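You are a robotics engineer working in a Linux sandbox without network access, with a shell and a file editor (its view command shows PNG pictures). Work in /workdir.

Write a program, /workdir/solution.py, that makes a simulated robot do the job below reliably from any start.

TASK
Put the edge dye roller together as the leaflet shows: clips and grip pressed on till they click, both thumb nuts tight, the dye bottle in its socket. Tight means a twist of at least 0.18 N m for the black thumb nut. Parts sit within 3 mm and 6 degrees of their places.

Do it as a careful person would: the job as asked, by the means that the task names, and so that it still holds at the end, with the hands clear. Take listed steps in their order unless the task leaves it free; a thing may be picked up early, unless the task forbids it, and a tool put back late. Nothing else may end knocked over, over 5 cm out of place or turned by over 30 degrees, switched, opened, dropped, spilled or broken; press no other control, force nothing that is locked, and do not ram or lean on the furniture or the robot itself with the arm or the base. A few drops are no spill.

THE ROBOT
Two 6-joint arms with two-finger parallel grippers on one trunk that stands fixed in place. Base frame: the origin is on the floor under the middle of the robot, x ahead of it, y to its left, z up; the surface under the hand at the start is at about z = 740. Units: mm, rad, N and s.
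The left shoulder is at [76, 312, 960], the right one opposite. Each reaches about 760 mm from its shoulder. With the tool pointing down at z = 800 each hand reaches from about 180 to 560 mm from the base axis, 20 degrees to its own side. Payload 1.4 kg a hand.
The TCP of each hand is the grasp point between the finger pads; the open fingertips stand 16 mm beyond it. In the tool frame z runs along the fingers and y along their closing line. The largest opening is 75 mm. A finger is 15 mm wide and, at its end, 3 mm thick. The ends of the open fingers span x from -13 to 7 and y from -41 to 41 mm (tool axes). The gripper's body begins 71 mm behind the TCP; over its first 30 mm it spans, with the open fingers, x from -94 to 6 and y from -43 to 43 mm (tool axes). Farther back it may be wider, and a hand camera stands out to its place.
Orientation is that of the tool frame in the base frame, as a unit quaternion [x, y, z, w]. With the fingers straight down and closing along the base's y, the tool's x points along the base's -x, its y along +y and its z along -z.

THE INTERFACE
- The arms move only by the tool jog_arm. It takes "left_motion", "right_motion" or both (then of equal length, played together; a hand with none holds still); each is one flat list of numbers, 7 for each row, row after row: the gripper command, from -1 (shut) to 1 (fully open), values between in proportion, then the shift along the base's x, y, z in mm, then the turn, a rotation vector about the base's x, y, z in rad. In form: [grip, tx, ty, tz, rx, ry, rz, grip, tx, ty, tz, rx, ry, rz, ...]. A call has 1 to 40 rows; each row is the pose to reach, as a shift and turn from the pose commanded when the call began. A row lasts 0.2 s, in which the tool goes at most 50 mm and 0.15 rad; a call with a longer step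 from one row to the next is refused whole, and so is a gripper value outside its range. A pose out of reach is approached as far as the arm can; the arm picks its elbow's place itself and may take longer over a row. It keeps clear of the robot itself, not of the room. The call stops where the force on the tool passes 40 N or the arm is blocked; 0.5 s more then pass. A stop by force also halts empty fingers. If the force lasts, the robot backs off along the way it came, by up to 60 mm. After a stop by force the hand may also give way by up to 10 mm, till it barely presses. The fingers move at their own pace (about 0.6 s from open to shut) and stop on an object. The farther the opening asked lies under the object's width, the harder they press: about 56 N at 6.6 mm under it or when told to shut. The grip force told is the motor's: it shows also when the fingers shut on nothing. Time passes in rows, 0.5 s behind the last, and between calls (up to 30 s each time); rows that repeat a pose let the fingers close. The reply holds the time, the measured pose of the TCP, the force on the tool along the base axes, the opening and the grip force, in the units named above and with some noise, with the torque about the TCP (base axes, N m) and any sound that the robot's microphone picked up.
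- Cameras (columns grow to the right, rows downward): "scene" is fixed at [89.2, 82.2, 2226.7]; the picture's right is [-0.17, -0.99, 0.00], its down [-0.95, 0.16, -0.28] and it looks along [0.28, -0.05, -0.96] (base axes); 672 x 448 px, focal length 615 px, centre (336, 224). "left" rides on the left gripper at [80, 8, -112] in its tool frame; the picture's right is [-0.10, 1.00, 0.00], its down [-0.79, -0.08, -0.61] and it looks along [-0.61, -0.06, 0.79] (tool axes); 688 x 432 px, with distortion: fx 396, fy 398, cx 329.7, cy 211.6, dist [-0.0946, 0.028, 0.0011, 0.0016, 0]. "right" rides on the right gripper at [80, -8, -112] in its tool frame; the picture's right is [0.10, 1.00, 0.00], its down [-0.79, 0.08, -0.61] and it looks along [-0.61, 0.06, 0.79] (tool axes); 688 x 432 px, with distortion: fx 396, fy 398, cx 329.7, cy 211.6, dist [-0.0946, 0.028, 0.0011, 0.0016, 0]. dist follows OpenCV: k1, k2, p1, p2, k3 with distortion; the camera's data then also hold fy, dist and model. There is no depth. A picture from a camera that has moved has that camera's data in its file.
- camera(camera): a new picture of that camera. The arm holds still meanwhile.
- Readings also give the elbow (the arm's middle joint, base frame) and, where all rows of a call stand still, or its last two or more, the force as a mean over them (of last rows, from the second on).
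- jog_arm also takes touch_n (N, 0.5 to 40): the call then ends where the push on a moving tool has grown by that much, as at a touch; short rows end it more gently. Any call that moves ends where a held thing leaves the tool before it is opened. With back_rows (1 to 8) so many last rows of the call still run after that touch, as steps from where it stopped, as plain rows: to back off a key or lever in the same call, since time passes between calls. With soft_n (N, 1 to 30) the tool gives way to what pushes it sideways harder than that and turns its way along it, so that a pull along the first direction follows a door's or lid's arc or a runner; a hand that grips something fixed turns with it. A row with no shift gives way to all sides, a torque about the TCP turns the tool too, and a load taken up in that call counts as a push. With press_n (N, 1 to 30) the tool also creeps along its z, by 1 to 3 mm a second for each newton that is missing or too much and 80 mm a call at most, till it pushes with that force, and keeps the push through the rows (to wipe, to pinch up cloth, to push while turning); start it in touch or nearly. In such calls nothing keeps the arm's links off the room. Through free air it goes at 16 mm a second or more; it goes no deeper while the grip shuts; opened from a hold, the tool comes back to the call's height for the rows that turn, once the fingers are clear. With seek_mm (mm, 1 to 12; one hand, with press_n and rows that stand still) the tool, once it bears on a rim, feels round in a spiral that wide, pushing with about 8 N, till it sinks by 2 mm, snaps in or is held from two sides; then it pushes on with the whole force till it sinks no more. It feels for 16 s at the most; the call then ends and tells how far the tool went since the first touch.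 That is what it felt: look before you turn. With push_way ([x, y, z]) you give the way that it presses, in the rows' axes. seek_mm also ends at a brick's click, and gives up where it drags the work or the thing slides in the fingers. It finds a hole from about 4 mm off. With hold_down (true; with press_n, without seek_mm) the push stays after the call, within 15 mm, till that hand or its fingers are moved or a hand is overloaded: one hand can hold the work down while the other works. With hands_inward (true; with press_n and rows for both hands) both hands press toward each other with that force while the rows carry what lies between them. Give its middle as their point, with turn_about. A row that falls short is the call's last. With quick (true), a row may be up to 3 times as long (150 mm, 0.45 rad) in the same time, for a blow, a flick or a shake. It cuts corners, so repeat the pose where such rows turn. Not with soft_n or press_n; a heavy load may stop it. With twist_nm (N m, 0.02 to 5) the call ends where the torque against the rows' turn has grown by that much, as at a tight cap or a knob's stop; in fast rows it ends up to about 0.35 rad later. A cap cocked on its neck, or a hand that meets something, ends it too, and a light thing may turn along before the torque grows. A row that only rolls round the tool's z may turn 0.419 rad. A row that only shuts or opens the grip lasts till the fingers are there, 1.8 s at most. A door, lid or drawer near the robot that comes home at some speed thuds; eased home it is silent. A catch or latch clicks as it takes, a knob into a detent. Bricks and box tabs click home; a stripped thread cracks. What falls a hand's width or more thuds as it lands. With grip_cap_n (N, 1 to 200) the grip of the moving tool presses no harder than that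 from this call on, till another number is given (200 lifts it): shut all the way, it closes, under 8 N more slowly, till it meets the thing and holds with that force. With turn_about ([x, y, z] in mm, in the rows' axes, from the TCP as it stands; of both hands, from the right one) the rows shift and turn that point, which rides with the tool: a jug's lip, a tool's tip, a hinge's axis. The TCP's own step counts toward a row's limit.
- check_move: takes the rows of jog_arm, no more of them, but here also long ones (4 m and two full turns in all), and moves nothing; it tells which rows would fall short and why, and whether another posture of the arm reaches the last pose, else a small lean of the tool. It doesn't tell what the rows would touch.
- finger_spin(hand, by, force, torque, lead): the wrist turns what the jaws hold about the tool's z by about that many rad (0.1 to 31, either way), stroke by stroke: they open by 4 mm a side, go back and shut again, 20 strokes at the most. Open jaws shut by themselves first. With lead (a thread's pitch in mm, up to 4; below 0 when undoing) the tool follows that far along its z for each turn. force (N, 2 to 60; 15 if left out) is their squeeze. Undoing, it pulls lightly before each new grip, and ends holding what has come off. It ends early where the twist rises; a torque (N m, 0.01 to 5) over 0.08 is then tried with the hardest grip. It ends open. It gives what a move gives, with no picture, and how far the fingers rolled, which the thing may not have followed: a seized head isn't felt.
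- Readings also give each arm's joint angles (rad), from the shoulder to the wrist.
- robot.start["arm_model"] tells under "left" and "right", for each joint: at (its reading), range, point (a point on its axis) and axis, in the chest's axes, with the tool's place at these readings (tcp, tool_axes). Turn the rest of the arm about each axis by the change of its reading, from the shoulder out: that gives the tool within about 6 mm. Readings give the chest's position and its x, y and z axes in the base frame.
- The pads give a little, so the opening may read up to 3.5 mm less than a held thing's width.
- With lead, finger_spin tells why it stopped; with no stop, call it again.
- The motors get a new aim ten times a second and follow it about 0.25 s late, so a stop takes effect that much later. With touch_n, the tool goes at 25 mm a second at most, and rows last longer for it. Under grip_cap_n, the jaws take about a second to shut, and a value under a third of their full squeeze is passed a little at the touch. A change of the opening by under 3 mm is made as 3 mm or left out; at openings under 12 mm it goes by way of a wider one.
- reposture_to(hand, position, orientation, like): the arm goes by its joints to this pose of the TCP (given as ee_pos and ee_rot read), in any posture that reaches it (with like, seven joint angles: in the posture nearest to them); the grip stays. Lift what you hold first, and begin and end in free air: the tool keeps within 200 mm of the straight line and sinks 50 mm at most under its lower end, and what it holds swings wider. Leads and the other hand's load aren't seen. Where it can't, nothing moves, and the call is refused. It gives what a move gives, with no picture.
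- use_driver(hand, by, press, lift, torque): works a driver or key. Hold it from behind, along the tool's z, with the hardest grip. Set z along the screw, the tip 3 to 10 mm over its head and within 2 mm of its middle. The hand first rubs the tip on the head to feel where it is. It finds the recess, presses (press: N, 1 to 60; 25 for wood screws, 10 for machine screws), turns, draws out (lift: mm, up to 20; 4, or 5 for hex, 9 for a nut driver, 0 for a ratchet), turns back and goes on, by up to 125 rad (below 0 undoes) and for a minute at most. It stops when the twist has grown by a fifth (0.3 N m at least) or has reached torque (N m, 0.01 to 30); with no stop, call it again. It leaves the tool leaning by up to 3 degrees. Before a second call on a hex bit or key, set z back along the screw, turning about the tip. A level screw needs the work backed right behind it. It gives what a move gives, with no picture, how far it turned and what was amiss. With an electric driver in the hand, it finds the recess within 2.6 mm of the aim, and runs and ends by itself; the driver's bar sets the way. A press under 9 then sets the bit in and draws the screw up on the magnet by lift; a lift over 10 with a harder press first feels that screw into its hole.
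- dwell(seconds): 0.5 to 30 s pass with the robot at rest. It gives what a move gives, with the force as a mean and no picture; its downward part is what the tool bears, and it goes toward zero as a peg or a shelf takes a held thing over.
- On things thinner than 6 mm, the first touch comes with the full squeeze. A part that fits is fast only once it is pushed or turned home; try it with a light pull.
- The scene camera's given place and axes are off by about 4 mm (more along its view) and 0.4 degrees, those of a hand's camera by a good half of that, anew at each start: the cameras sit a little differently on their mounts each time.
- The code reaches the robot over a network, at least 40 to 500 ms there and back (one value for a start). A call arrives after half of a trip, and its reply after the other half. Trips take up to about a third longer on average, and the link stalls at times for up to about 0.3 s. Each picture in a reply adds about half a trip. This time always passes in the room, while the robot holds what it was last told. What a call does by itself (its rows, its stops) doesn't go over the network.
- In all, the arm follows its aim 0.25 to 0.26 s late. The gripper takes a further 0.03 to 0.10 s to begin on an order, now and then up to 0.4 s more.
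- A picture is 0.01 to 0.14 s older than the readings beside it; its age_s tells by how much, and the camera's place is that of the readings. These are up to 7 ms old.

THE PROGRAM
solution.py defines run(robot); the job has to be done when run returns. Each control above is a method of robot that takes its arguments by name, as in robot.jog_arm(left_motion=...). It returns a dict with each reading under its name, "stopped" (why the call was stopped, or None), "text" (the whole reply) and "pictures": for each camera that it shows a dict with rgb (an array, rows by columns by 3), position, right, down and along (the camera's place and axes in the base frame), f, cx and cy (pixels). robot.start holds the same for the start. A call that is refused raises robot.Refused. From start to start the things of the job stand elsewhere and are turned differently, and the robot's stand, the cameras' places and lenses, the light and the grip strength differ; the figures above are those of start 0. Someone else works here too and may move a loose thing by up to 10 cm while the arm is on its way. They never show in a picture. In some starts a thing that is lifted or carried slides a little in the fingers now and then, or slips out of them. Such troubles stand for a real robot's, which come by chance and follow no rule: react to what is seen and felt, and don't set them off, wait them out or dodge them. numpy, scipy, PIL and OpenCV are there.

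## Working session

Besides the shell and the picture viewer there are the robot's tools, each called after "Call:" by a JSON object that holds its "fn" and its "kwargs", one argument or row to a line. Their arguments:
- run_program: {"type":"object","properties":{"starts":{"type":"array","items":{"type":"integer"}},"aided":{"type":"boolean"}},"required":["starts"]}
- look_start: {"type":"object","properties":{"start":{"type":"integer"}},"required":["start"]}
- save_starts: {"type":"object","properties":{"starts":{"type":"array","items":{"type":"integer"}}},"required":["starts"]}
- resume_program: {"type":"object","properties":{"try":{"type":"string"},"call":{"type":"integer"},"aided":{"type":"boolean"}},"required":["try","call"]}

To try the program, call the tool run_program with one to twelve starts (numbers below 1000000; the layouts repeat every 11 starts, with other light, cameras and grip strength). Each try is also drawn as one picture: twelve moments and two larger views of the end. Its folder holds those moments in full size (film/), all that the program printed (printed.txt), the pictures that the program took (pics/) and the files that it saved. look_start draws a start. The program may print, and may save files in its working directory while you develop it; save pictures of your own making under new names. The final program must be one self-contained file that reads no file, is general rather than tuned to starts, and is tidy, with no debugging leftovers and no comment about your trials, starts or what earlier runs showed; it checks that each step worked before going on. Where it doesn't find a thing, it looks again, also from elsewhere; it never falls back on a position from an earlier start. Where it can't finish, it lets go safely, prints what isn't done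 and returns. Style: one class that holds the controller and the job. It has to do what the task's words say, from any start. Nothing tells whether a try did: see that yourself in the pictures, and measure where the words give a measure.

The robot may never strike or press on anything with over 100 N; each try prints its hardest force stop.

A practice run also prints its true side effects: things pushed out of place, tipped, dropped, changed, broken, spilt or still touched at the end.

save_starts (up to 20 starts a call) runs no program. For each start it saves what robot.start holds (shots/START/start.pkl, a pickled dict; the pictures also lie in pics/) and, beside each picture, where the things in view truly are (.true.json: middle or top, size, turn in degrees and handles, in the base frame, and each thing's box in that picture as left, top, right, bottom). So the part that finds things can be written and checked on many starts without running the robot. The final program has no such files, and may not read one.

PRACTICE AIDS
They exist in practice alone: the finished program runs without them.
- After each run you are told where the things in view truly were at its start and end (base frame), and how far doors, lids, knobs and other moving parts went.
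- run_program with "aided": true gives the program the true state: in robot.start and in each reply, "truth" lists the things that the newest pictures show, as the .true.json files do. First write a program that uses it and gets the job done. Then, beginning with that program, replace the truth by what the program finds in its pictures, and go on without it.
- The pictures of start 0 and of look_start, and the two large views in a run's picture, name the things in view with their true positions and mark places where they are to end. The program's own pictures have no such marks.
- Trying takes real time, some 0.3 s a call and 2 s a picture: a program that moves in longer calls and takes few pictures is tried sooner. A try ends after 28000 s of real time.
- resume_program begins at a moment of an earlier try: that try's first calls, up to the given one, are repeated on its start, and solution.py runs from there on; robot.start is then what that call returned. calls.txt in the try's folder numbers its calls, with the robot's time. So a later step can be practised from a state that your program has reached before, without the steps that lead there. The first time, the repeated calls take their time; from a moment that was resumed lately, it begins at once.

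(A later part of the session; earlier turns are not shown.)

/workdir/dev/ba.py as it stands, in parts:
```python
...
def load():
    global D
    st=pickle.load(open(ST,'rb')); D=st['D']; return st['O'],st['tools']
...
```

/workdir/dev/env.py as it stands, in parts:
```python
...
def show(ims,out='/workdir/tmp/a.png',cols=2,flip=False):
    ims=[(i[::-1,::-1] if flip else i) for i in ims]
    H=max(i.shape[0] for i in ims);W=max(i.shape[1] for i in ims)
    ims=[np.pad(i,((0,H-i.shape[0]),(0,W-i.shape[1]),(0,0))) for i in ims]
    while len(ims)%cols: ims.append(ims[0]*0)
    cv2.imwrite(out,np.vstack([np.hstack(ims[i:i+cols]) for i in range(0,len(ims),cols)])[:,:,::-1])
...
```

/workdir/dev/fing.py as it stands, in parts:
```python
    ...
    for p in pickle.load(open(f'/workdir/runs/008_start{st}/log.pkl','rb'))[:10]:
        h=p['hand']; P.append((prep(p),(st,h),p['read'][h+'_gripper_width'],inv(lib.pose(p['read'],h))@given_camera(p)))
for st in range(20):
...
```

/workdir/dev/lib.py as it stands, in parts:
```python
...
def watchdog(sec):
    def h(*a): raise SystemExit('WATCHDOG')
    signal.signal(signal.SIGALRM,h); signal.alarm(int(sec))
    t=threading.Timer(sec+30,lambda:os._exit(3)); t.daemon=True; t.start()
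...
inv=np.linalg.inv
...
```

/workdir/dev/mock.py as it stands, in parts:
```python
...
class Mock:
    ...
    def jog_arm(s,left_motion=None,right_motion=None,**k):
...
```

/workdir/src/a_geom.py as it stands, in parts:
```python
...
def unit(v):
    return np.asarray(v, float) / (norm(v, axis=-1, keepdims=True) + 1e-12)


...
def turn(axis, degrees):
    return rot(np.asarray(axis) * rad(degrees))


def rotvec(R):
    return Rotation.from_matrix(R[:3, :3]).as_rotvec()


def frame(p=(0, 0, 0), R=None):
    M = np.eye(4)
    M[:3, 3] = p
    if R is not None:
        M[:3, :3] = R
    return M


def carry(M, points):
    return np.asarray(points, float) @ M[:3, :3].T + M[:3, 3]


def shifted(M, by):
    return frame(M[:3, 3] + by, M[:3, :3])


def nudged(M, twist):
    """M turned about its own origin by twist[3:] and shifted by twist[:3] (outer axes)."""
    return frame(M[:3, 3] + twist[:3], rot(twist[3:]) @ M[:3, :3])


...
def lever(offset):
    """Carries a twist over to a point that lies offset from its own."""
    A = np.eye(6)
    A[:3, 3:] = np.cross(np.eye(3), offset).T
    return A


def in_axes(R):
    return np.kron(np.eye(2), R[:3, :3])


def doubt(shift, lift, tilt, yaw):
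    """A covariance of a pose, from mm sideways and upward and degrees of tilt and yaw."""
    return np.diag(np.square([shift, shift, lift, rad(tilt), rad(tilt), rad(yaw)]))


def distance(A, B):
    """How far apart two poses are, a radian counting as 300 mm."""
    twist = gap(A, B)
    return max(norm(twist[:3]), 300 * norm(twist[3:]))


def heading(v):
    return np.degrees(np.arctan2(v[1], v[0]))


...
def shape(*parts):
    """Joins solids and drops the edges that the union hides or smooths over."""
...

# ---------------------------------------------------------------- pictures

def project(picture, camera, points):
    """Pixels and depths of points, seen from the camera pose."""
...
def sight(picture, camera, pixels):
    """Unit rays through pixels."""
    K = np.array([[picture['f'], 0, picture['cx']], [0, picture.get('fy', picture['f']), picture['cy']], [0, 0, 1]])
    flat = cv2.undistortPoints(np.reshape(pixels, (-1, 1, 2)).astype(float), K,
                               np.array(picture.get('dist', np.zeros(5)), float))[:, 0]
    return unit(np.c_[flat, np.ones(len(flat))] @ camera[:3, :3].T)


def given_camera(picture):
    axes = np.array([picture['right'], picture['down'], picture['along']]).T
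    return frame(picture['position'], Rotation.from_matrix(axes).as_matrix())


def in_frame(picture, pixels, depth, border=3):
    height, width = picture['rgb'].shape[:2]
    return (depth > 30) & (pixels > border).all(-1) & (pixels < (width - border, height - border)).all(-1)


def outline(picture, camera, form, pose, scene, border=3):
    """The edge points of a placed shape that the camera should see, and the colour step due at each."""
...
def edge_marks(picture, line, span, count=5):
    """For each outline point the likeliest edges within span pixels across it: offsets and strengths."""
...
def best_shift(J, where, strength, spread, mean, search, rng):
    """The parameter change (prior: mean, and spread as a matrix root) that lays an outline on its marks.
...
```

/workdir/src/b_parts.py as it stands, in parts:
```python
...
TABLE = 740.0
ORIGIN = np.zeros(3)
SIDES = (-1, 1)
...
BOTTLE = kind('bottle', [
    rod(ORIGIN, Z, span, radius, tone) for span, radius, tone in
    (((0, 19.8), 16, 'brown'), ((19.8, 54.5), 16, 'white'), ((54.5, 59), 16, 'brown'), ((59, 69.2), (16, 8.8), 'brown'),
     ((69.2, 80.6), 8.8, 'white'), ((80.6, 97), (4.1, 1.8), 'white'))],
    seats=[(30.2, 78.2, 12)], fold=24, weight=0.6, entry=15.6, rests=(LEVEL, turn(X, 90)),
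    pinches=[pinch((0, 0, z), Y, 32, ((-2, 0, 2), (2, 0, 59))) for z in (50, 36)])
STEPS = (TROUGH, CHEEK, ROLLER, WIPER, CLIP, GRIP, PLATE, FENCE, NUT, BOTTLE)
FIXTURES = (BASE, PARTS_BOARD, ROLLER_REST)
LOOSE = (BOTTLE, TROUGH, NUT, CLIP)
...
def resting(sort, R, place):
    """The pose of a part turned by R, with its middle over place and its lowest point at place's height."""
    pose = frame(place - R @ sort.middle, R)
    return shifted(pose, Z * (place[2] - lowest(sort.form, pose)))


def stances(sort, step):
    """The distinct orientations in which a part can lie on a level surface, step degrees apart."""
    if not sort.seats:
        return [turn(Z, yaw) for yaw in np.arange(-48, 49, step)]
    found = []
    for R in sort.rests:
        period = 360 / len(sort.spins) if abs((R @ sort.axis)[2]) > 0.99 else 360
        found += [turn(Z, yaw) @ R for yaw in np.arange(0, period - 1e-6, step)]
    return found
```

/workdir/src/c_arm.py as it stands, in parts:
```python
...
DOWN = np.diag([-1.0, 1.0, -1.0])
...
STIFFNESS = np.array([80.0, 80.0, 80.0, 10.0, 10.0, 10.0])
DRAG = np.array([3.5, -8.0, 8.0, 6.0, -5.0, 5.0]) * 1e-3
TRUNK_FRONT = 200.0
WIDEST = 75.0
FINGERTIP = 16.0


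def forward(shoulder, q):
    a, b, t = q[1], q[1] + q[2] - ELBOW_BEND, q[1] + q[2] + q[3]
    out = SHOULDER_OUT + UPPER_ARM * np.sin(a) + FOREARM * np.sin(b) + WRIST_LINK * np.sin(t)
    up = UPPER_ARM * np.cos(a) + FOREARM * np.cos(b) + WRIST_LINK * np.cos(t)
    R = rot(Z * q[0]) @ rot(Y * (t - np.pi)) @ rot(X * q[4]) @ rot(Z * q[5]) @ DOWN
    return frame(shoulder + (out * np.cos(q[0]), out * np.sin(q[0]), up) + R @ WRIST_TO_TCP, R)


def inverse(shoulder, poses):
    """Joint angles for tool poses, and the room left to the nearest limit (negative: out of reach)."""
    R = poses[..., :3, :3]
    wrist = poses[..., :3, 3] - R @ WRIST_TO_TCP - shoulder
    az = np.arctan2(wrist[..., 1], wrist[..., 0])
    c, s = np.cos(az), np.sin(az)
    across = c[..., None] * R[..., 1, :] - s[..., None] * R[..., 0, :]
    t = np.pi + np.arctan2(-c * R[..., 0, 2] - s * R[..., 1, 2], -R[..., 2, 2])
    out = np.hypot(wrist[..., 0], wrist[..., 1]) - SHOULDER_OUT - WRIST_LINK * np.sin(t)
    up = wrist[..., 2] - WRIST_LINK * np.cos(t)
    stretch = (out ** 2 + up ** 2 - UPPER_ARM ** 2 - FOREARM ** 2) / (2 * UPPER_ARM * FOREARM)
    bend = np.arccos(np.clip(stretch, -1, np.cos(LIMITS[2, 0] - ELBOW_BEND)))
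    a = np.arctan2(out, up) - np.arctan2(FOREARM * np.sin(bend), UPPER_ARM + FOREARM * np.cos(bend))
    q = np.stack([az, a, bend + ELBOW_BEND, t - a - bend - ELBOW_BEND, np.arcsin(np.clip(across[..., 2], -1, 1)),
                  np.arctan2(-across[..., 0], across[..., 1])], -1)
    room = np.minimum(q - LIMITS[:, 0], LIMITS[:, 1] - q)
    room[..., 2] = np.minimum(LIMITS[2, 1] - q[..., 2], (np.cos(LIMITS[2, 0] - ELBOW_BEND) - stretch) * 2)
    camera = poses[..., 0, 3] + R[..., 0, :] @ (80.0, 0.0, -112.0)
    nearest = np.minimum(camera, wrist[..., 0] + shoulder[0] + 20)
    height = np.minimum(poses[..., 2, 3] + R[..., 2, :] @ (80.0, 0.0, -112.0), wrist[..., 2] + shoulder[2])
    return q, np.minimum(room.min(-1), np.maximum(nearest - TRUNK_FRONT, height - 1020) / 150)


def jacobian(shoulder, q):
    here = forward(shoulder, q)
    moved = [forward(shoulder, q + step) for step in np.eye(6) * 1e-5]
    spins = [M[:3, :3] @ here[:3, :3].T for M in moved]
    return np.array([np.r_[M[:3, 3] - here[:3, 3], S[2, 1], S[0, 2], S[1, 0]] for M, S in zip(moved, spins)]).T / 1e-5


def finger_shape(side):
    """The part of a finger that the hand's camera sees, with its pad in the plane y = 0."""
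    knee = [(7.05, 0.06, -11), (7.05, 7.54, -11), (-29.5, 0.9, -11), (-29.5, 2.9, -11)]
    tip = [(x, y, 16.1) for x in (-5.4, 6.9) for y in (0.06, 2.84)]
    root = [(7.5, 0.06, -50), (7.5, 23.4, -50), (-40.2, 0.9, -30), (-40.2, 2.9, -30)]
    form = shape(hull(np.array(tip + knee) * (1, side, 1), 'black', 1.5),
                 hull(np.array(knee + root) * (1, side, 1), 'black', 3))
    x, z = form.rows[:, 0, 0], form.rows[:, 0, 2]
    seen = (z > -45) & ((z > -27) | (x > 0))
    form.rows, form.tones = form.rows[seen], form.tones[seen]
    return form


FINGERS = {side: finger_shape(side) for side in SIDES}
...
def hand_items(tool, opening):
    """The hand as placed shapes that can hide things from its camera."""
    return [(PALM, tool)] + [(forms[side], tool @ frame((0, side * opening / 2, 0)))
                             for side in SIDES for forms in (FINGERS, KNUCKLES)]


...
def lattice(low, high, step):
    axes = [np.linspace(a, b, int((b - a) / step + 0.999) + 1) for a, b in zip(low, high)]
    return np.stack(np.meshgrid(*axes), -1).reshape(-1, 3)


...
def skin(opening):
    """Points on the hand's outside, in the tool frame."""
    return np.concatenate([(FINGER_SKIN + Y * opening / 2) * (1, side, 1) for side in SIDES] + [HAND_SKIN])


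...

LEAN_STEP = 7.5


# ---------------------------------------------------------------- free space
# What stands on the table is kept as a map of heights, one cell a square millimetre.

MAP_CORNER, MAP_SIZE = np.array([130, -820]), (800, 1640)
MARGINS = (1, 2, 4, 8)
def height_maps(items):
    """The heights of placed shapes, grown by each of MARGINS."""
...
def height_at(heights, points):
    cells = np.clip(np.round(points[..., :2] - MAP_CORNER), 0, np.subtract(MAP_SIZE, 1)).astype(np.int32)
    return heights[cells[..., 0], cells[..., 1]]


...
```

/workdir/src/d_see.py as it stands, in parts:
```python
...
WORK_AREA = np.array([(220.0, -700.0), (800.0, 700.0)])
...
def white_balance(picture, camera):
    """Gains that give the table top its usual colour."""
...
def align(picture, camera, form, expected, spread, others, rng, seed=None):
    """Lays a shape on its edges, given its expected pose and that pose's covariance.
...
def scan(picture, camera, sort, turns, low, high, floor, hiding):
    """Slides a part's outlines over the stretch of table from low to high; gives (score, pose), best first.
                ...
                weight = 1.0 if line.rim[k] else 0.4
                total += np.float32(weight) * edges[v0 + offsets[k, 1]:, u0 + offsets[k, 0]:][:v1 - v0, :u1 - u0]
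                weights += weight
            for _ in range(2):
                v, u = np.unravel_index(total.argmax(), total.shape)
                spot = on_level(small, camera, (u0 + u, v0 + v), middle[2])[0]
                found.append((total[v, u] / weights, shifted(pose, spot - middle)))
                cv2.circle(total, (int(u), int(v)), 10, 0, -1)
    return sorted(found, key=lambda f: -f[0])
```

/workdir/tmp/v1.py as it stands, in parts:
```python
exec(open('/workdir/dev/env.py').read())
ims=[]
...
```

```bash
cd /workdir; python3 - <<'E'
def sub(f,a,b,n=1):
    s=open(f).read(); assert s.count(a)>=1,(f,a); open(f,'w').write(s.replace(a,b))
sub('src/c_arm.py','''def finger_shape(side):''','''def flaw_basis(shoulder, pose):
    """How the true tool pose departs from the read one: per joint offset, per sag of a joint, and locally."""
    J = jacobian(shoulder, inverse(shoulder, pose)[0])
    return np.c_[J, J[:, 1:5] * J[2, 1:5] / 1000, np.eye(6)]


def within_reach(shoulder, pose):
    """The pose, moved level toward or away from the shoulder as far as it takes to reach it."""
    outward = unit((pose[:3, 3] - shoulder) * (1, 1, 0))
    tries = np.array([shifted(pose, outward * s * side) for s in range(0, 120, 4) for side in SIDES])
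    return tries[np.argmax(np.minimum(inverse(shoulder, tries)[1], 0.02))]


def eased(length, pace):
    """Fractions of a move, one a row, that speed up to pace mm a row and slow down again."""
    for count in range(1, 200):
        steps = np.minimum(np.minimum(np.arange(count) + 1, count - np.arange(count)) * pace / 3, pace)
        if steps.sum() >= length:
            break
    return np.cumsum(steps) / steps.sum()


def line_to(start, end, pace):
    return [nudged(start, gap(end, start) * s) for s in eased(distance(start, end), pace)]


def aimed(azimuth, pitch, roll):
    return turn(Z, azimuth) @ turn(Y, -pitch) @ turn(Z, roll) @ DOWN


def finger_shape(side):''')
sub('src/c_arm.py','''TRUNK_FRONT = 200.0''','''FLAW_DOUBT = np.square(np.r_[[rad(1.3)] * 6, [rad(3.5)] * 4, [1.2] * 3, [rad(0.35)] * 3])
TRUNK_FRONT = 200.0''')
sub('src/c_arm.py','''WIDEST = 75.0
FINGERTIP = 16.0''','''WIDEST = 75.0
FINGERTIP = 16.0
LEAN_STEP = 7.5''')
sub('src/c_arm.py','''

LEAN_STEP = 7.5


# ---------------------------------------------------------------- free space''','''

# ---------------------------------------------------------------- free space''')
sub('src/c_arm.py','np.array([130, -820]), (800, 1640)','np.array([130, -840]), (800, 1680)')
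sub('src/d_see.py','''    return sorted(found, key=lambda f: -f[0])''','''    return sorted(found, key=lambda f: -f[0])


def distinct(found, sort, count, apart, turned=np.inf):
    """The first few of scored poses that differ in place, or in the way their axes lie, from those before."""
    kept = []
    for score, pose in found:
        if len(kept) < count and all(
                norm(carry(pose, sort.middle) - carry(other, sort.middle)) > apart
                or norm(rotvec(nearest_spin(sort, pose, other)[:3, :3] @ other[:3, :3].T)) > rad(turned)
                for _, other in kept):
            kept.append((score, pose))
    return kept


def fitted_mount(picture, mount, opening, rng):
    """A hand camera's true pose on its tool, from where the open fingers show."""
    items = [(FINGERS[side], frame((0, side * opening / 2, 0))) for side in SIDES]
    fitted = mount
    for span in (24, 8, 5):
        lines = [outline(picture, fitted, *item, items) for item in items]
        J = np.concatenate([-np.c_[e.gain, np.cross(e.points - fitted[:3, 3], e.gain)][e.rim] for e in lines])
        where, strength = (np.concatenate([marks[e.rim] for marks, e in zip(both, lines)])
                           for both in zip(*[edge_marks(picture, e, span) for e in lines]))
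        root = np.sqrt(doubt(3, 3, 0.3, 0.3))
        fitted = nudged(fitted, best_shift(J, where, strength, root, gap(mount, fitted), span > 6, rng)[0])
    return fitted''')
sub('src/b_parts.py','''def stances(sort, step):''','''def nearest_spin(sort, pose, other):
    """Of the poses that look the same as this one, the one that is turned most like the other."""
    same = pose @ sort.spins
    return same[np.argmax((same[:, :3, :3] * other[:3, :3]).sum(axis=(1, 2)))]


def stances(sort, step):''')
E
cat > src/e_job.py <<'E'


# ---------------------------------------------------------------- the job

CRUISE = TABLE + 125
SEEN, SURE = 0.42, 0.55


class Job:
    """Keeps an estimate of the arms and of everything on the table, and puts the roller together."""

    def __init__(self, robot):
        self.robot = robot
        self.rng = np.random.default_rng(0)
        self.things = []
        self.spread = np.diag(np.r_[FLAW_DOUBT, FLAW_DOUBT, np.zeros(6 * 24)])
        self.arms = [self.new_arm('left', 1, slice(0, 16)), self.new_arm('right', -1, slice(16, 32))]
        self.overview = None

    def new_arm(self, name, side, slot):
        start = self.robot.start
        read = frame(start[name + '_ee_pos'], Rotation.from_quat(start[name + '_ee_rot']).as_matrix())
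        picture = start['pictures'][name]
        given = inv(read) @ given_camera(picture)
        gains = white_balance(picture, given_camera(picture))
        opening = start[name + '_gripper_width']
        return Record(name=name, side=side, slot=slot, shoulder=np.add(start['chest position'], (60, 300 * side, 0)),
                      read=read, aim=read, opening=opening, asked=WIDEST, force=ORIGIN, torque=ORIGIN,
                      flaws=np.zeros(16), given=given, gains=[gains], load=None, parked=False,
                      mount=fitted_mount(dict(picture, levels=picture['rgb'] * gains), given, opening, self.rng))

    # ------------------------------------------------------------ what is where
    # One Kalman filter holds the errors of both arms' readings and of every thing's pose.
    # The pose of a held thing is kept in the tool frame.

    def tool(self, arm):
        """Where the hand truly is."""
        return nudged(arm.read, flaw_basis(arm.shoulder, arm.read) @ arm.flaws)

    def pose_of(self, thing):
        return thing.pose if thing.arm is None else self.tool(thing.arm) @ thing.pose

    def known(self, sort):
        return [thing for thing in self.things if thing.sort is sort]

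    def standing(self, *but):
        """The things that no hand holds, as placed shapes."""
        return [(t.sort.form, t.pose) for t in self.things if t.arm is None and not any(t is b for b in but)]

    def add(self, sort, pose, own_doubt, on=None):
        first = min(set(range(32, len(self.spread), 6)) - {t.slot.start for t in self.things})
        thing = Record(sort=sort, pose=pose, slot=slice(first, first + 6), arm=None, seat=None, agreement=0.0)
        self.things.append(thing)
        self.tie(thing, self.riding(pose, on), own_doubt)
        return thing

    def forget(self, thing):
        self.things = [t for t in self.things if t is not thing]
        self.tie(thing, self.riding(thing.pose, None), 0)

    def riding(self, pose, on):
        """How the error of a pose follows from the state, where it rides on a thing or an arm."""
        rows = np.zeros((6, len(self.spread)))
        if any(on is arm for arm in self.arms):
            rows[:, on.slot] = lever(pose[:3, 3] - self.tool(on)[:3, 3]) @ flaw_basis(on.shoulder, on.read)
        elif on is not None:
            rows[:, on.slot] = lever(pose[:3, 3] - on.pose[:3, 3])
        return rows

    def tie(self, thing, rows, own_doubt):
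        shared = rows @ self.spread
        self.spread[thing.slot], self.spread[:, thing.slot] = shared, shared.T
        self.spread[thing.slot, thing.slot] = shared @ rows.T + own_doubt

    def loosen(self, thing, more_doubt):
        self.spread[thing.slot, thing.slot] += more_doubt

    def relative(self, arm, thing):
        """How the error of a thing's pose, as the arm's camera would see it, follows from the state."""
        if thing.arm is arm:
            rows = self.riding(None, None)
            rows[:, thing.slot] = in_axes(self.tool(arm))
            return rows
        return self.riding(thing.pose, thing) - self.riding(thing.pose, arm)

    def fuse(self, view, thing, fit):
        rows = self.relative(view.arm, thing)
        prior = rows @ self.spread @ rows.T
        ray = unit(fit.pose[:3, 3] - self.camera_of(view.arm)[:3, 3])
        floor = doubt(0.15, 0.15, 12 / thing.sort.radius + 0.05, 12 / thing.sort.radius + 0.05)
        floor[:3, :3] += 0.5 ** 2 * np.outer(ray, ray)
        soften = inv(np.eye(6) + fit.information @ floor)
        pull = soften @ (inv(prior) + fit.information) @ gap(fit.pose, self.pose_of(thing))
        gain = self.spread @ rows.T @ inv(np.eye(6) + soften @ fit.information @ prior)
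        change = gain @ pull
        self.spread -= gain @ soften @ fit.information @ rows @ self.spread
        self.spread = (self.spread + self.spread.T) / 2
        for arm in self.arms:
            arm.flaws = arm.flaws + change[arm.slot]
        for each in self.things:
            each.pose = nudged(each.pose, change[each.slot])

    def absorb(self, reply):
        for arm in self.arms:
            read = frame(reply[arm.name + '_ee_pos'], Rotation.from_quat(reply[arm.name + '_ee_rot']).as_matrix())
            moved = distance(read, arm.read)
            keep = np.r_[np.ones(10), [np.exp(-moved / 150 - min(moved / 15, 0.15))] * 6]
            arm.flaws = arm.flaws * keep
            self.spread[arm.slot] *= keep[:, None]
            self.spread[:, arm.slot] *= keep
            self.spread[arm.slot, arm.slot] += np.diag(FLAW_DOUBT * (1 - keep ** 2))
            arm.read, arm.opening = read, reply[arm.name + '_gripper_width']
            arm.force, arm.torque = (np.array(reply[arm.name + key]) for key in ('_wrist_force', '_ft_torque'))

    # ------------------------------------------------------------ moving
    # Goals are true poses; arm.aim is the read pose at which the present command would leave an unloaded arm.

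    def command_for(self, arm, goal, push=ORIGIN):
        """The command that brings the hand to a true pose and makes it push there."""
        read = nudged(goal, -flaw_basis(arm.shoulder, goal) @ arm.flaws)
        wrench = np.r_[push, ORIGIN]
        if arm.load:
            weight = Z * arm.load.sort.weight
            wrench += np.r_[weight, np.cross(goal[:3, :3] @ carry(arm.load.pose, arm.load.sort.middle), weight)]
        J = jacobian(arm.shoulder, inverse(arm.shoulder, read)[0])
        return nudged(read, J @ (J.T @ wrench / 1000 / STIFFNESS))

    def send(self, arm, commands, **options):
        """Plays commands, one a row; tells whether the arm went all the way."""
        rows = []
        for command in commands:
            before = rows[-1] if rows else arm.aim
            count = int(distance(command, before) / 44) + 1
            rows += [nudged(before, gap(command, before) * (k + 1) / count) for k in range(count)]
        arm.parked = False
        for first in range(0, len(rows), 40):
            motion = [float(v) for row in rows[first:first + 40]
                      for v in (2 * arm.asked / WIDEST - 1, *gap(row, arm.aim))]
            self.reply = self.robot.jog_arm(**{arm.name + '_motion': motion}, **options)
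            self.absorb(self.reply)
            if self.reply['stopped'] or 'out of reach' in self.reply['text']:
                arm.aim = arm.read
                return False
            arm.aim = rows[:first + 40][-1]
        return True

    def planned(self, arm):
        """The true pose that the present command aims for."""
        here = self.tool(arm)
        return nudged(here, gap(arm.aim, self.command_for(arm, here)))

    def shaken(self, arm, command, swings=(1.8, -1.5, 1.2, -0.9, 0.6, 0)):
        """Commands that rock each joint through its friction, so that it stops near the last."""
        J = jacobian(arm.shoulder, inverse(arm.shoulder, command)[0])
        return [nudged(command, J @ DRAG * s) for s in swings]

    def glide(self, arm, goal, pace=12):
        return self.send(arm, line_to(arm.aim, self.command_for(arm, goal), pace))

    def settle(self, arm, goal, within=1.0, tries=4, pace=12):
        """Goes straight to a pose in free air, and corrects till it is there."""
        for attempt in range(tries):
            command = self.command_for(arm, goal)
            lead = line_to(arm.aim, command, pace) if distance(arm.aim, command) > 6 else []
            if not self.send(arm, lead + self.shaken(arm, command)):
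                return False
            off = gap(self.tool(arm), goal)
            arm.aim = nudged(arm.aim, off * (0.7 if norm(off[:3]) > 2.5 else 0.45))
            if norm(off * (1, 1, 0.5, 50, 50, 50)) < within:
                break
        return True

    def bulk(self, arm):
        """Points on the hand and what it holds, in the tool frame."""
        if arm.load:
            return np.r_[skin(arm.opening), carry(arm.load.pose, arm.load.sort.form.rows[::3, 0])]
        return np.r_[skin(arm.opening), skin(arm.asked)]

    def travel(self, arm, goal):
        """Goes up as far as needed, across and down to a pose, with the other arm out of the way."""
        for other in self.arms:
            if other is not arm and not other.parked and not self.is_home(arm, goal):
                self.park(other)
        for _ in range(3):
            start = self.planned(arm)
            q0, q1 = inverse(arm.shoulder, np.array([start, goal]))[0]
            ends = [forward(arm.shoulder, q0 + (q1 - q0) * s) for s in np.linspace(0, 1, 9)]
            length = sum(map(distance, ends, ends[1:]))
            across = np.array([forward(arm.shoulder, q0 + (q1 - q0) * s) for s in np.r_[0, eased(length, 38)]])
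            points = self.bulk(arm) @ across[:, :3, :3].transpose(0, 2, 1) + across[:, None, :3, 3]
            ground = height_at(self.maps()[-1], points) + (14 if length > 60 else 0)
            if norm((goal - start)[:2, 3]) > 130:
                ground = np.maximum(ground, CRUISE)
            lack = (ground - points[..., 2]).max(axis=1)
            level = (across[:, 2, 3] + lack)[lack > 0].max(initial=0)
            across[:, 2, 3] = np.maximum(across[:, 2, 3], level)
            path = list(across[1:])
            if level > start[2, 3] + 1:
                path = line_to(start, across[0], 30) + path
            if level > goal[2, 3] + 1:
                path += line_to(across[-1], goal, 24)
            if self.send(arm, [self.command_for(arm, within_reach(arm.shoulder, pose)) for pose in path]):
                return
            self.glide(arm, within_reach(arm.shoulder, shifted(self.tool(arm), 40 * Z)))
        raise RuntimeError(f'the {arm.name} arm is blocked')

    def home(self, arm):
        return frame(arm.shoulder + (120, 330 * arm.side, 70), aimed(70 * arm.side, 15, 0))

    def is_home(self, arm, pose):
        return distance(pose, self.home(arm)) < 1

    def park(self, arm):
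        if not arm.parked:
            self.travel(arm, self.home(arm))
            arm.parked = True

    def maps(self, *but):
        return height_maps(self.standing(*but))

    def open_to(self, arm, opening, **options):
        arm.asked = float(np.clip(opening, 0, WIDEST))
        self.send(arm, [arm.aim], **options)

    # ------------------------------------------------------------ seeing

    def camera_of(self, arm):
        return self.tool(arm) @ arm.mount

    def snap(self, arm):
        picture = self.robot.camera(camera=arm.name)['pictures'][arm.name]
        arm.read = given_camera(picture) @ inv(arm.given)
        if len(arm.gains) < 7 and picture['along'][2] < -0.6:
            arm.gains.append(white_balance(picture, self.camera_of(arm)))
        return Record(arm=arm, picture=dict(picture, levels=picture['rgb'] * np.median(arm.gains, axis=0).astype('f')))

    def around(self, arm, but=None):
        """Everything but one thing that can show in the arm's camera, as placed shapes."""
        return hand_items(self.tool(arm), arm.opening) + [
            (t.sort.form, self.pose_of(t)) for t in self.things if t is not but]

    def measure(self, view, thing, seed=None):
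        """Corrects the estimate by a thing's edges; gives how well they agree, or None if it is out of sight."""
        rows = self.relative(view.arm, thing)
        fit = align(view.picture, self.camera_of(view.arm), thing.sort.form, self.pose_of(thing),
                    rows @ self.spread @ rows.T, self.around(view.arm, thing), self.rng, seed)
        thing.agreement = fit and fit.agreement
        if fit and fit.agreement > SEEN:
            self.fuse(view, thing, fit)
        return thing.agreement

    def look(self, arm, *wanted):
        """Takes a picture, and measures the wanted things after the largest others in it."""
        view = self.snap(arm)
        camera, marks = self.camera_of(arm), []
        for thing in self.things:
            if thing.arm is None and not any(thing is w for w in wanted):
                pixels, depth = project(view.picture, camera, carry(thing.pose, thing.sort.form.corners))
                size = in_frame(view.picture, pixels, depth).mean() * thing.sort.radius / max(depth.mean(), 100)
                marks += [(size, thing)] * (size > 0.08 and depth.mean() < 420)
        for thing in [t for _, t in sorted(marks, key=lambda m: -m[0])[:3]] + list(wanted):
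            self.measure(view, thing)
        return view

    def go_and_look(self, spot, *wanted, away=230, side=None):
        """Looks at a spot from a free place, in a new direction each time that side is another number."""
        best = []
        heights = self.maps()[-1]
        for arm in (arm for arm in self.arms if arm.load is None):
            azimuth, points = heading(spot - arm.shoulder), skin(WIDEST)
            for pitch in (-15, 0, 12, 24, 36):
                for roll in (-70, -35, 0, 35, 70):
                    R = aimed(azimuth, pitch, roll)
                    ray = R @ unit((-0.5, 0, 0.86))
                    for back in range(away, away + 160, 15):
                        pose = frame(spot - ray * back - R @ arm.mount[:3, 3], R)
                        placed = carry(pose, points)
                        if (placed[:, 2] > np.maximum(height_at(heights, placed) + 12, self.lowest_safe())).all():
                            room = inverse(arm.shoulder, pose)[1]
                            cost = (back / 60 + abs(ray[2] + 0.8) * 12 + abs(roll - 45 * (side or 0)) / 25
                                    + 1.5 * arm.parked + norm(spot - arm.shoulder) / 100)
                            best += [(cost, arm, pose)] * int(room > 0.06)
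                            break
        if not best:
            return None
        _, arm, pose = min(best, key=lambda b: b[0])
        arm.asked = WIDEST
        self.travel(arm, pose)
        return self.look(arm, *wanted)

    def lowest_safe(self):
        """How low a hand may go over ground that has not been looked at."""
        return TABLE + 55 if self.known(BOTTLE) and all(map(self.known, FIXTURES)) else CRUISE

    def floor_at(self, point):
        for thing in self.things:
            if thing.sort in FIXTURES:
                slab = thing.sort.form.solids[0].corners.max(axis=0)
                if (np.abs(carry(inv(thing.pose), point)[:2]) < slab[:2]).all():
                    return TABLE + slab[2]
        return TABLE

    def recognise(self, view, sort, spot, reach):
        """The best fit of a part that is not known yet within reach of a spot, lying flat or else askew."""
        arm, fixture = view.arm, sort in FIXTURES
        camera, others = self.camera_of(arm), self.around(arm)
        hiding = hand_items(self.tool(arm), arm.opening) + self.standing(*[t for t in self.things if t.sort in FIXTURES])
        found = scan(view.picture, camera, sort, stances(sort, 6 if fixture else 15), spot[:2] - reach,
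                     spot[:2] + reach, TABLE, hiding)

        def tried(pose, own_doubt):
            rows = self.riding(pose, arm)
            fit = align(view.picture, camera, sort.form, pose, own_doubt + rows @ self.spread @ rows.T, others,
                        self.rng, pose if fixture else None)
            return [Record(fit=fit, guess=pose, own_doubt=own_doubt, score=fit.agreement)] if fit else []

        flat = []
        for _, pose in distinct(found, sort, 3 if fixture else 7, sort.radius / 2, 25):
            ray = carry(pose, sort.middle) - camera[:3, 3]
            floor = self.floor_at(carry(pose, sort.middle) + ray * 9 / ray[2])
            flat += tried(shifted(pose, ray * (floor - TABLE) / ray[2]), doubt(6, 0.4, 0.3, 7))
        flat.sort(key=lambda f: -f.score)
        askew = [f for each in flat[:0 if fixture else 3] for f in tried(each.fit.pose, doubt(5, 5, 9, 5))]
        return max(flat + askew, key=lambda f: f.score - 0.06 * (f.own_doubt[2, 2] > 1), default=None)

    def adopt(self, view, sort, found):
        thing = self.add(sort, found.guess, found.own_doubt + doubt(30, 0, 0, 10))
        self.measure(view, thing, found.fit.pose)
        for rider, place in sort.riders:
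            if len(self.known(rider)) < len(rider.seats):
                self.add(rider, thing.pose @ frame(place), doubt(1.0, 0.4, 0.6, 0.8), thing)
        return thing

    def leads(self, sort):
        """Places where the scene camera shows something like that part, which no known thing accounts for."""
        if self.overview is None:
            for arm in self.arms:
                self.park(arm)
            picture = self.robot.camera(camera='scene')['pictures']['scene']
            self.overview = dict(picture, levels=picture['rgb'] * white_balance(picture, given_camera(picture)))
        hiding = self.standing(*[t for t in self.things if t.sort in FIXTURES and sort not in FIXTURES])
        turns = stances(sort, 6 if sort in FIXTURES else 15 if sort.radius > 30 else 45)
        found = scan(self.overview, given_camera(self.overview), sort, turns, *WORK_AREA, TABLE, hiding)
        spots = [carry(pose, sort.middle) for _, pose in distinct(found, sort, 12, max(30, sort.radius * 0.7))]
        return [s for s in spots if (s[:2] > WORK_AREA[0]).all() and (s[:2] < WORK_AREA[1]).all()][:6]

    def places_to_look(self, sort, near):
        if near is not None:
            yield near, 50, 0
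            yield near, 130, 1
            self.overview = None
        for spot in self.leads(sort):
            yield spot, 45, 0
        for spot in lattice((310, -600, TABLE), (710, 600, TABLE), 200):
            yield spot, 130, -1

    def find(self, sort, near=None):
        """Looks for one more part of a sort: near a place, where the scene camera hints, then everywhere."""
        for spot, reach, side in self.places_to_look(sort, near):
            view = self.go_and_look(spot, away=int(200 + sort.radius / 2 + reach / 2), side=side)
            found = view and self.recognise(view, sort, spot, reach)
            if found and found.score > SEEN:
                thing = self.adopt(view, sort, found)
                spot = carry(thing.pose, sort.middle)
                view = self.go_and_look(spot, thing, away=int(190 + sort.radius / 2), side=side - 1 if side > -1 else 1)
                if (thing.agreement or 0) > SURE - 0.1 * (sort in FIXTURES):
                    return thing
                self.forget(thing)
                found = view and self.recognise(view, sort, spot, 35)
                if found and found.score > SURE:
                    return self.adopt(view, sort, found)
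        raise RuntimeError(f'no {sort.name} can be found')

    def survey(self):
        for sort in FIXTURES + LOOSE:
            while len(self.known(sort)) < max(1, len(sort.seats)):
                self.find(sort)
E
cat > dev/wrap.py <<'E'
"""dev wrapper: logging, snapshots, resume"""
exec(open('/workdir/dev/env.py').read())
import io,copy,traceback
KINDS={k.name:k for k in FIXTURES+STEPS}
class P(pickle.Pickler):
    def persistent_id(s,o):
        if isinstance(o,Record) and hasattr(o,'spins') and KINDS.get(o.name) is o: return o.name
class U(pickle.Unpickler):
    def persistent_load(s,n): return KINDS[n]
def dumps(o):
    b=io.BytesIO(); P(b).dump(o); return b.getvalue()
def loads(b): return U(io.BytesIO(b)).load()
class Spy:
    def __init__(s,r,n=0): s.r=r; s.n=n; s.start=r.start; s.Refused=r.Refused; s.clock=r.start.get('clock',0); s.truth=r.start.get('truth'); s.job=None
    def __getattr__(s,name):
        def f(**k):
            if s.job is not None: s.job.snapshot()
            s.n+=1; r=getattr(s.r,name)(**k); s.clock=r.get('clock',s.clock); s.truth=r.get('truth',s.truth)
            if name!='camera':
                x=[l for l in r['text'].split('\n') if not l.startswith(('left_','right_','chest','clock','left joints','right joints'))]
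                if x: s.job.log('   !!',' / '.join(x)[:330])
                pickle.dump((s.n,name,k,{a:b for a,b in r.items() if a not in('pictures','truth')}),s.job.mvf); s.job.mvf.flush()
            return r
        return f
SKIP=('robot','logf','mvf','overview','reply','t0')
def fmt(v,d=1): return '('+' '.join(f'{x:.{d}f}' for x in np.ravel(v))+')'
def tw(t): return fmt(t[:3])+fmt(np.degrees(t[3:]))
def pf(M): return fmt(M[:3,3])+fmt(Rotation.from_matrix(M[:3,:3]).as_euler('ZYX',degrees=True))
class Dev(Job):
    def __init__(s,robot,state=None,n=0):
        s.logf=open('log.txt','w'); s.mvf=open('mv.pkl','wb'); os.makedirs('st',exist_ok=True); s.t0=time.process_time(); s.line=[]
        spy=Spy(robot,n)
        if state is None: Job.__init__(s,spy)
        else:
            s.__dict__.update(loads(open(state,'rb').read())); s.robot=spy; s.overview=None; s.line=[]
        spy.job=s
    def log(s,*a):
        s.flush(); print(f'[{s.robot.n} {s.robot.clock:.0f}s]',*a,file=s.logf,flush=True)
    def flush(s):
        if s.line: l=s.line; s.line=[]; print('      ',' '.join(l),file=s.logf,flush=True)
    def snapshot(s):
        open(f'st/{s.robot.n}.pkl','wb').write(dumps({k:v for k,v in s.__dict__.items() if k not in SKIP}))
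    def snap(s,arm):
        v=Job.snap(s,arm); s.flush(); s.line=[f'pic{s.robot.n+1} {arm.name[0]}']; return v
    def measure(s,view,thing,seed=None):
        def rel(): return inv(s.tool(view.arm))@s.pose_of(thing)
        a=rel(); r=Job.measure(s,view,thing,seed); d=in_axes(s.tool(view.arm))@gap(rel(),a)
        s.line.append(f'{thing.sort.name[:7]}:{r:.2f}{fmt(d[:3])}{np.degrees(norm(d[3:])):.1f}' if r is not None else f'{thing.sort.name}:-'); return r
    def recognise(s,view,sort,spot,reach):
        f=Job.recognise(s,view,sort,spot,reach)
        s.log('recognise',sort.name,fmt(spot,0),reach,*((f'{f.score:.2f}',pf(f.fit.pose),'askew'*int(f.own_doubt[2,2]>1)) if f else ())); return f
    def find(s,sort,near=None):
        t=Job.find(s,sort,near); s.log('FOUND',sort.name,pf(t.pose)); return t
    def go(s,fn,limit=2400):
        lib.watchdog(limit)
        try: fn()
        except BaseException: s.log(traceback.format_exc()); print(traceback.format_exc()[-700:])
        s.snapshot(); s.log('END cpu',round(time.process_time()-s.t0))
        for a in s.arms: s.log(a.name,'flaws',fmt(np.degrees(a.flaws[:10])))
def restore(run,n):
    """the job as it was after call n of a run (offline)"""
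    j=Job.__new__(Job); j.__dict__.update(loads(open(f'/workdir/runs/{run}/st/{n}.pkl','rb').read())); return j
def picture(run,k):
    f=glob.glob(f'/workdir/runs/{run}/pics/{k:03d}_*.json')[0]; p=json.load(open(f)); p={a:(np.array(b) if isinstance(b,list) else b) for a,b in p.items()}
    p['rgb']=cv2.imread(f[:-5]+'.png')[:,:,::-1].copy(); return p,f[:-5].split('_')[-1]
E
cat runs/010_start0/pics/000_left.json; cat > solution.py <<'E'
exec(open('/workdir/dev/wrap.py').read())
def run(robot):
    j=Dev(robot); j.go(j.survey,600)
E
```

```text
{"position": [171.1, 484.6, 1103.6], "right": [0.0929, 0.9956, 0.0141], "down": [0.7873, -0.0821, 0.6112], "along": [0.6096, -0.0458, -0.7914], "f": 396.0, "cx": 329.7, "cy": 211.6, "fy": 398.0, "dist": [-0.0946, 0.028, 0.0011, 0.0016, 0], "model": "radial", "age_s": 0.112}
```

```bash
cd /workdir; cat > dev/sim.py <<'E'
"""offline kinematic mock with a crude renderer; usage: sim.py START [method]"""
exec(open('/workdir/dev/wrap.py').read())
BASES={0:(545,-47),1:(491,-200),2:(545,3),3:(533,-43),4:(533.6,-50.1),5:(541,-51),6:(542,52),7:(594,52),8:(540,-40),9:(536,49),10:(510,200)}
def layout(st):
    f=f'/workdir/dev/layout{st}.pkl'
    if os.path.exists(f): return [[KINDS[n],M] for n,M in pickle.load(open(f,'rb'))]
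    T=json.load(open(f'/workdir/shots/{st}/pics/000_scene.true.json'))['things']; W=[[BASE,frame((*BASES[st],740))]]
    for x in T:
        s=NAMES[x['name']]; R=turn(Z,x['yaw']+90)
        if s is WIPER or s is PLATE:
            b=PARTS_BOARD if s is WIPER else ROLLER_REST; q=[p for r,p in b.riders if r is s][0]
            M=frame(np.r_[(x['centre']-R@np.array(q,float))[:2],740],R); W.append([b,M]); W+=[[r,M@frame(p)] for r,p in b.riders]
        if s in LOOSE:
            if x['tilt']>60: R=R@turn(X,90 if x['tilt']<130 else 180)
            W.append([s,resting(s,R,np.r_[x['centre'][:2],x['foot_top_z'][0]])])
    return W
RAYS={}
def render(p,cam,items):
    h,w=p['rgb'].shape[:2]; key=(p['f'],p['cx'])
    if key not in RAYS:
        r=sight(p,np.eye(4),np.stack(np.meshgrid(np.arange(w),np.arange(h)),-1).reshape(-1,2)).reshape(h,w,3); RAYS[key]=r.astype('f')
    rays=RAYS[key]; im=np.tile(np.float32(TONES['table']),(h,w,1)); zb=np.full((h,w),1e9,'f'); eye=cam[:3,3]
    for form,M in items:
        for so in form.solids:
            C=carry(M,so.corners); px,d=project(p,cam,C)
            if d.min()<4: continue
            lo=np.clip(px.min(0)-8,0,(w,h)).astype(int); hi=np.clip(px.max(0)+9,0,(w,h)).astype(int)
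            if (hi-lo).min()<1: continue
            sl=np.s_[lo[1]:hi[1],lo[0]:hi[0]]; L=inv(M)@cam; n=(so.planes[:,:3]@L[:3,:3]).astype('f')
            slope=rays[sl]@n.T+1e-9; t=-(so.planes[:,:3]@L[:3,3]+so.planes[:,3]).astype('f')/slope
            ent=np.where(slope<0,t,0); k=ent.argmax(-1); e=ent.max(-1); hit=(e<np.where(slope>0,t,1e9).min(-1))&(e<zb[sl])&(e>0)
            tone=np.nan_to_num(np.array(TONES[so.tone],float),nan=150); sh=0.75+0.3*(so.planes[:,:3]@M[:3,:3].T)@unit((0.5,0.3,0.8))
            zb[sl][hit]=e[hit]; im[sl][hit]=sh[k[hit],None]*tone
    return np.clip(cv2.GaussianBlur(im,(0,0),0.8)+rng.normal(size=im.shape)*1.5,0,255).astype(np.uint8)
class Sim:
    class Refused(Exception): pass
    def __init__(s,st):
        s.start=pickle.load(open(f'/workdir/shots/{st}/start.pkl','rb')); s.W=layout(st%11); s.st={k:v for k,v in s.start.items() if k!='pictures'}; s.st['text']=''
        s.cmd={h:lib.pose(s.st,h) for h in('left','right')}; s.mount={h:inv(s.cmd[h])@given_camera(s.start['pictures'][h]) for h in s.cmd}
        s.held={h:None for h in s.cmd}; s.w={h:75. for h in s.cmd}; s.n=0; s.spin=0
        s.start=dict(s.start,pictures={h:s.camera(h)['pictures'][h] for h in('left','right','scene')})
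    def camera(s,camera):
        p=dict(s.start['pictures'][camera]); items=[(k.form,M) for k,M in s.W]
        if camera=='scene': cam=given_camera(p)
        else:
            cam=s.cmd[camera]@s.mount[camera]; p.update(position=cam[:3,3],right=cam[:3,0],down=cam[:3,1],along=cam[:3,2]); items+=hand_items(s.cmd[camera],s.w[camera])[1:]
        p['rgb']=render(p,cam,items); s.n+=1; s.st['clock']+=.3
        os.makedirs('pics',exist_ok=True); cv2.imwrite(f'pics/{s.n+1:03d}_{camera}.png',p['rgb'][:,:,::-1])
        return {'pictures':{camera:p},'text':'','stopped':None}
    def jog_arm(s,left_motion=None,right_motion=None,**k):
        s.n+=1; s.st=dict(s.st,text='',stopped=None)
        for h,m in(('left',left_motion),('right',right_motion)):
            if m is None: continue
            m=np.array(m).reshape(-1,7); assert 0<len(m)<=40 and abs(m[:,0]).max()<=1; M0=prev=s.cmd[h]; s.st['clock']+=len(m)*.2+.8
            for r in m:
                F=nudged(M0,r[1:]); g=gap(F,prev); assert norm(g[:3])<50 and norm(g[3:])<.15,'step'
                if inverse(lib.SH[h],F)[1]<-.03: print('unreachable row',s.n,h,F[:3,3])
                prev=F; ask=(r[0]+1)*37.5
                if s.held[h] and ask>s.w[h]+1: s.held[h]=None
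                if not s.held[h]:
                    if ask<s.w[h]-1:
                        for t in s.W:
                            for q in t[0].pinches:
                                for S in t[0].spins:
                                    L=inv(F)@t[1]@S
                                    if not s.held[h] and abs((L[:3,:3]@q.axis)[1])>.98 and norm(carry(L,q.point)-(0,0,9))<10 and ask<q.width<s.w[h]+1: s.held[h]=(t,inv(F)@t[1]); s.w[h]=q.width-1
                    if not s.held[h]: s.w[h]=ask
                else: s.held[h][0][1]=F@s.held[h][1]
            s.cmd[h]=F; s.st[h+'_ee_pos']=list(F[:3,3]); s.st[h+'_ee_rot']=list(Rotation.from_matrix(F[:3,:3]).as_quat()); s.st[h+'_gripper_width']=s.w[h]
        return s.st
if __name__=='__main__':
    st=int(sys.argv[1]); d=f'/workdir/runs/sim{st}'; os.system(f'rm -rf {d}'); os.makedirs(d); os.chdir(d); sim=Sim(st); sim.n=0
    j=Dev(sim); j.go(getattr(j,sys.argv[2] if len(sys.argv)>2 else 'work'),500)
E
timeout 560 python3 dev/sim.py 4 survey; cat runs/sim4/log.txt
```

```text
ecent call last):
  File "<string>", line 56, in go
  File "/workdir/src/e_job.py", line 377, in survey
    self.find(sort)
    ~~~~~~~~~^^^^^^
  File "<string>", line 53, in find
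  File "/workdir/src/e_job.py", line 360, in find
    view = self.go_and_look(spot, away=int(200 + sort.radius / 2 + reach / 2), side=side)
  File "/workdir/src/e_job.py", line 289, in go_and_look
    return self.look(arm, *wanted)
           ~~~~~~~~~^^^^^^^^^^^^^^
  File "/workdir/src/e_job.py", line 260, in look
    marks += [(size, thing)] * (size > 0.08 and depth.mean() < 420)
             ~~~~~~~~~~~~~~~~^~~~~~~~~~~~~~~~~~~~~~~~~~~~~~~~~~~~~~
TypeError: can't multiply sequence by non-int of type 'numpy.bool'

[1 4s]    !! 
[2 8s]    !! 
[4 14s]    !! 
       pic6 r
[5 14s] recognise base (531 -50 784) 45 0.72 (533.5 -49.9 740.3)(-0.0 -0.0 0.0) 
       base:0.72(4.0 2.2 0.3)0.0
[6 17s]    !! 
       pic8 r base:0.64(0.2 0.0 0.1)0.0
[7 17s] FOUND base (533.4 -50.2 740.0)(-0.0 0.0 -0.0)
[8 23s]    !! 
[9 27s]    !! 
       pic11 l
[10 27s] Traceback (most recent call last):
  File "<string>", line 56, in go
  File "/workdir/src/e_job.py", line 377, in survey
    self.find(sort)
    ~~~~~~~~~^^^^^^
  File "<string>", line 53, in find
  File "/workdir/src/e_job.py", line 360, in find
    view = self.go_and_look(spot, away=int(200 + sort.radius / 2 + reach / 2), side=side)
  File "/workdir/src/e_job.py", line 289, in go_and_look
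    return self.look(arm, *wanted)
           ~~~~~~~~~^^^^^^^^^^^^^^
  File "/workdir/src/e_job.py", line 260, in look
    marks += [(size, thing)] * (size > 0.08 and depth.mean() < 420)
             ~~~~~~~~~~~~~~~~^~~~~~~~~~~~~~~~~~~~~~~~~~~~~~~~~~~~~~
TypeError: can't multiply sequence by non-int of type 'numpy.bool'

[10 27s] END cpu 2
[10 27s] left flaws (0.0 0.0 0.0 0.0 0.0 0.0 0.0 0.0 0.0 0.0)
[10 27s] right flaws (0.0 -0.0 0.0 0.0 -0.0 -0.0 -0.1 -0.1 -0.1 0.0)
```

```bash
cd /workdir; cat > dev/ed.py <<'E'
def sub(f,a,b):
    f='/workdir/'+f; s=open(f).read(); assert s.count(a)==1,(f,s.count(a),a); open(f,'w').write(s.replace(a,b))
def J(a,b): sub('src/e_job.py',a,b)
def method(name,new,f='src/e_job.py'):
    import re
    f='/workdir/'+f; s=open(f).read(); m=re.search(r'^( *)def '+name+r'\(',s,re.M); assert m,name
    ind=m.group(1); e=re.search(r'\n\n+(?='+ind+r'[^\s]|\Z)' if not ind else r'\n\n+(?= {0,4}[^\s])|\n*\Z',s[m.start():]); end=m.start()+e.start() if e else len(s)
    open(f,'w').write(s[:m.start()]+new.strip('\n')+s[end:])
E
python3 - <<'E'
import sys; sys.path.insert(0,'/workdir/dev')
from ed import *
J('''                marks += [(size, thing)] * (size > 0.08 and depth.mean() < 420)
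''','''                if size > 0.08 and depth.mean() < 420:
                    marks.append((size, thing))
''')
J('''                            best += [(cost, arm, pose)] * int(room > 0.06)
''','''                            if room > 0.06:
                                best.append((cost, arm, pose))
''')
sub('dev/wrap.py',"if not l.startswith(","if l and not l.startswith(")
E
timeout 560 python3 dev/sim.py 4 survey; cut -c1-200 runs/sim4/log.txt
```

```text
       pic6 r
[5 14s] recognise base (531 -50 784) 45 0.72 (533.5 -49.9 740.3)(-0.0 -0.0 0.0) 
       base:0.72(4.0 2.2 0.3)0.0
       pic8 r base:0.64(0.2 0.0 0.1)0.0
[7 17s] FOUND base (533.4 -50.2 740.0)(-0.0 0.0 -0.0)
       pic11 l base:0.69(-0.0 0.5 0.5)0.1
[10 27s] recognise parts board (495 242 750) 45 0.66 (495.2 238.7 739.4)(-4.0 0.0 -0.1) 
       parts b:0.66(0.4 -3.2 -0.6)2.0
       pic13 l base:0.77(0.1 0.0 0.4)0.2 cheek:0.86(0.4 -0.0 -0.3)0.1 cheek:0.87(0.1 0.2 -0.0)0.1 parts b:0.80(0.0 0.1 0.1)0.1
[12 30s] FOUND parts board (495.1 239.3 740.0)(-4.1 0.0 -0.0)
       pic16 r base:0.79(0.1 0.3 0.7)0.1
[15 38s] recognise roller rest (417 -363 762) 45 0.56 (418.9 -362.0 739.7)(-7.0 0.0 0.1) 
       roller :0.56(-2.2 -1.0 -0.3)1.0
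       pic18 r plate:0.81(0.0 0.2 0.2)0.1 fence:0.68(-0.4 0.2 0.1)0.3 roller:0.84(0.3 -0.1 -0.2)0.2 roller :0.77(0.1 -0.1 -0.0)0.0
[17 40s] FOUND roller rest (419.2 -362.1 740.0)(-7.0 0.0 0.1)
       pic21 l wiper:0.89(0.0 -0.0 -0.2)0.1 parts b:0.81(-0.3 0.6 0.5)0.0 base:0.69(0.1 -0.3 -0.3)0.1
[20 49s] recognise bottle (655 230 788) 45 0.76 (657.4 230.5 739.0)(0.6 0.0 0.0) 
       bottle:0.76(6.0 -0.1 -1.0)0.7
       pic23 l parts b:0.61(-0.0 -0.5 -0.3)0.1 base:0.70(-0.1 0.0 -0.0)0.0 wiper:0.89(-0.0 0.2 0.1)0.0 bottle:0.73(-0.4 -0.6 -0.6)2.3
[22 52s] FOUND bottle (657.2 230.7 739.8)(3.1 -0.0 0.1)
       pic25 l bottle:0.75(0.4 -0.1 0.1)1.0
[24 56s] recognise trough (702 371 754) 45 0.70 (702.6 373.1 739.6)(122.8 0.2 -0.2) 
       trough:0.70(-2.2 4.4 -0.4)32.8
       pic27 l parts b:0.78(-0.1 -0.1 -0.1)0.1 wiper:0.83(-0.1 -0.0 -0.1)0.0 bottle:0.54(-0.2 -0.5 0.5)0.3 trough:0.62(-0.3 0.3 0.2)0.2
[26 60s] FOUND trough (701.9 373.4 739.9)(122.9 -0.0 -0.1)
       pic30 r roller :0.76(-0.1 -0.1 -0.1)0.0 parts b:0.81(-0.6 0.1 0.6)0.1 base:0.81(-0.1 -0.2 0.0)0.0
[29 71s] recognise nut (404 -160 752) 45 0.78 (404.9 -158.8 739.2)(-0.2 0.1 -0.0) 
       nut:0.78(0.4 1.2 -0.7)1.3
       pic32 r roller :0.80(-0.0 -0.0 0.1)0.0 base:0.88(-0.0 0.0 -0.0)0.0 roller:0.76(0.5 -0.4 -0.5)0.4 nut:0.77(0.2 -0.3 -0.3)3.6
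[31 74s] FOUND nut (404.7 -159.1 739.5)(-5.0 0.1 -0.1)
       pic34 r base:0.84(-0.2 -0.2 -0.0)0.0 cheek:- nut:0.78(0.5 -0.1 -0.6)3.2
[33 77s] recognise nut (380 -63 752) 45 0.79 (380.1 -61.3 739.2)(0.8 0.1 -0.1) 
       nut:0.79(0.6 0.5 -0.7)2.0
       pic36 r parts b:0.81(0.2 -0.2 0.2)0.0 base:0.62(-0.0 0.1 -0.1)0.0 roller :0.77(-0.1 0.0 0.2)0.0 nut:0.78(0.3 -0.5 -0.4)1.3
[35 79s] FOUND nut (379.7 -61.6 739.6)(3.3 0.2 -0.0)
       pic39 l parts b:0.85(-0.1 0.1 0.0)0.1 bottle:0.76(0.1 0.0 -0.2)0.1 trough:0.79(0.4 -0.3 -0.4)0.1
[38 91s] recognise clip (578 417 748) 45 0.90 (576.4 418.2 740.1)(20.0 -0.0 0.0) 
       clip:0.90(-1.2 0.2 0.1)5.0
       pic41 l parts b:0.81(-0.0 0.1 0.0)0.1 wiper:0.86(0.0 0.1 -0.1)0.1 trough:0.78(0.4 -0.6 -0.4)0.1 clip:0.88(-0.2 0.1 0.1)0.1
[40 93s] FOUND clip (576.4 418.2 740.1)(20.0 -0.0 0.0)
       pic43 l parts b:0.80(0.1 -0.2 -0.1)0.0 roller :0.79(0.2 0.0 -0.2)0.0 base:0.70(0.1 0.2 0.1)0.1
[42 99s] recognise clip (405 70 748) 45 0.84 (404.7 61.0 746.8)(166.9 -0.0 90.0) 
       clip:0.84(0.7 -1.0 0.0)1.9
       pic45 l base:0.76(0.1 0.0 -0.2)0.1 parts b:0.74(0.1 0.0 0.1)0.0 roller:- clip:0.84(-0.1 0.0 0.1)0.1
[44 102s] FOUND clip (404.6 61.1 746.9)(167.0 -0.0 90.0)
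[44 102s] END cpu 15
[44 102s] left flaws (0.0 0.0 0.0 0.0 0.0 -0.0 0.2 0.1 -0.0 0.6)
[44 102s] right flaws (0.0 0.0 -0.1 0.2 -0.0 -0.1 -0.1 0.2 -0.0 0.2)
```

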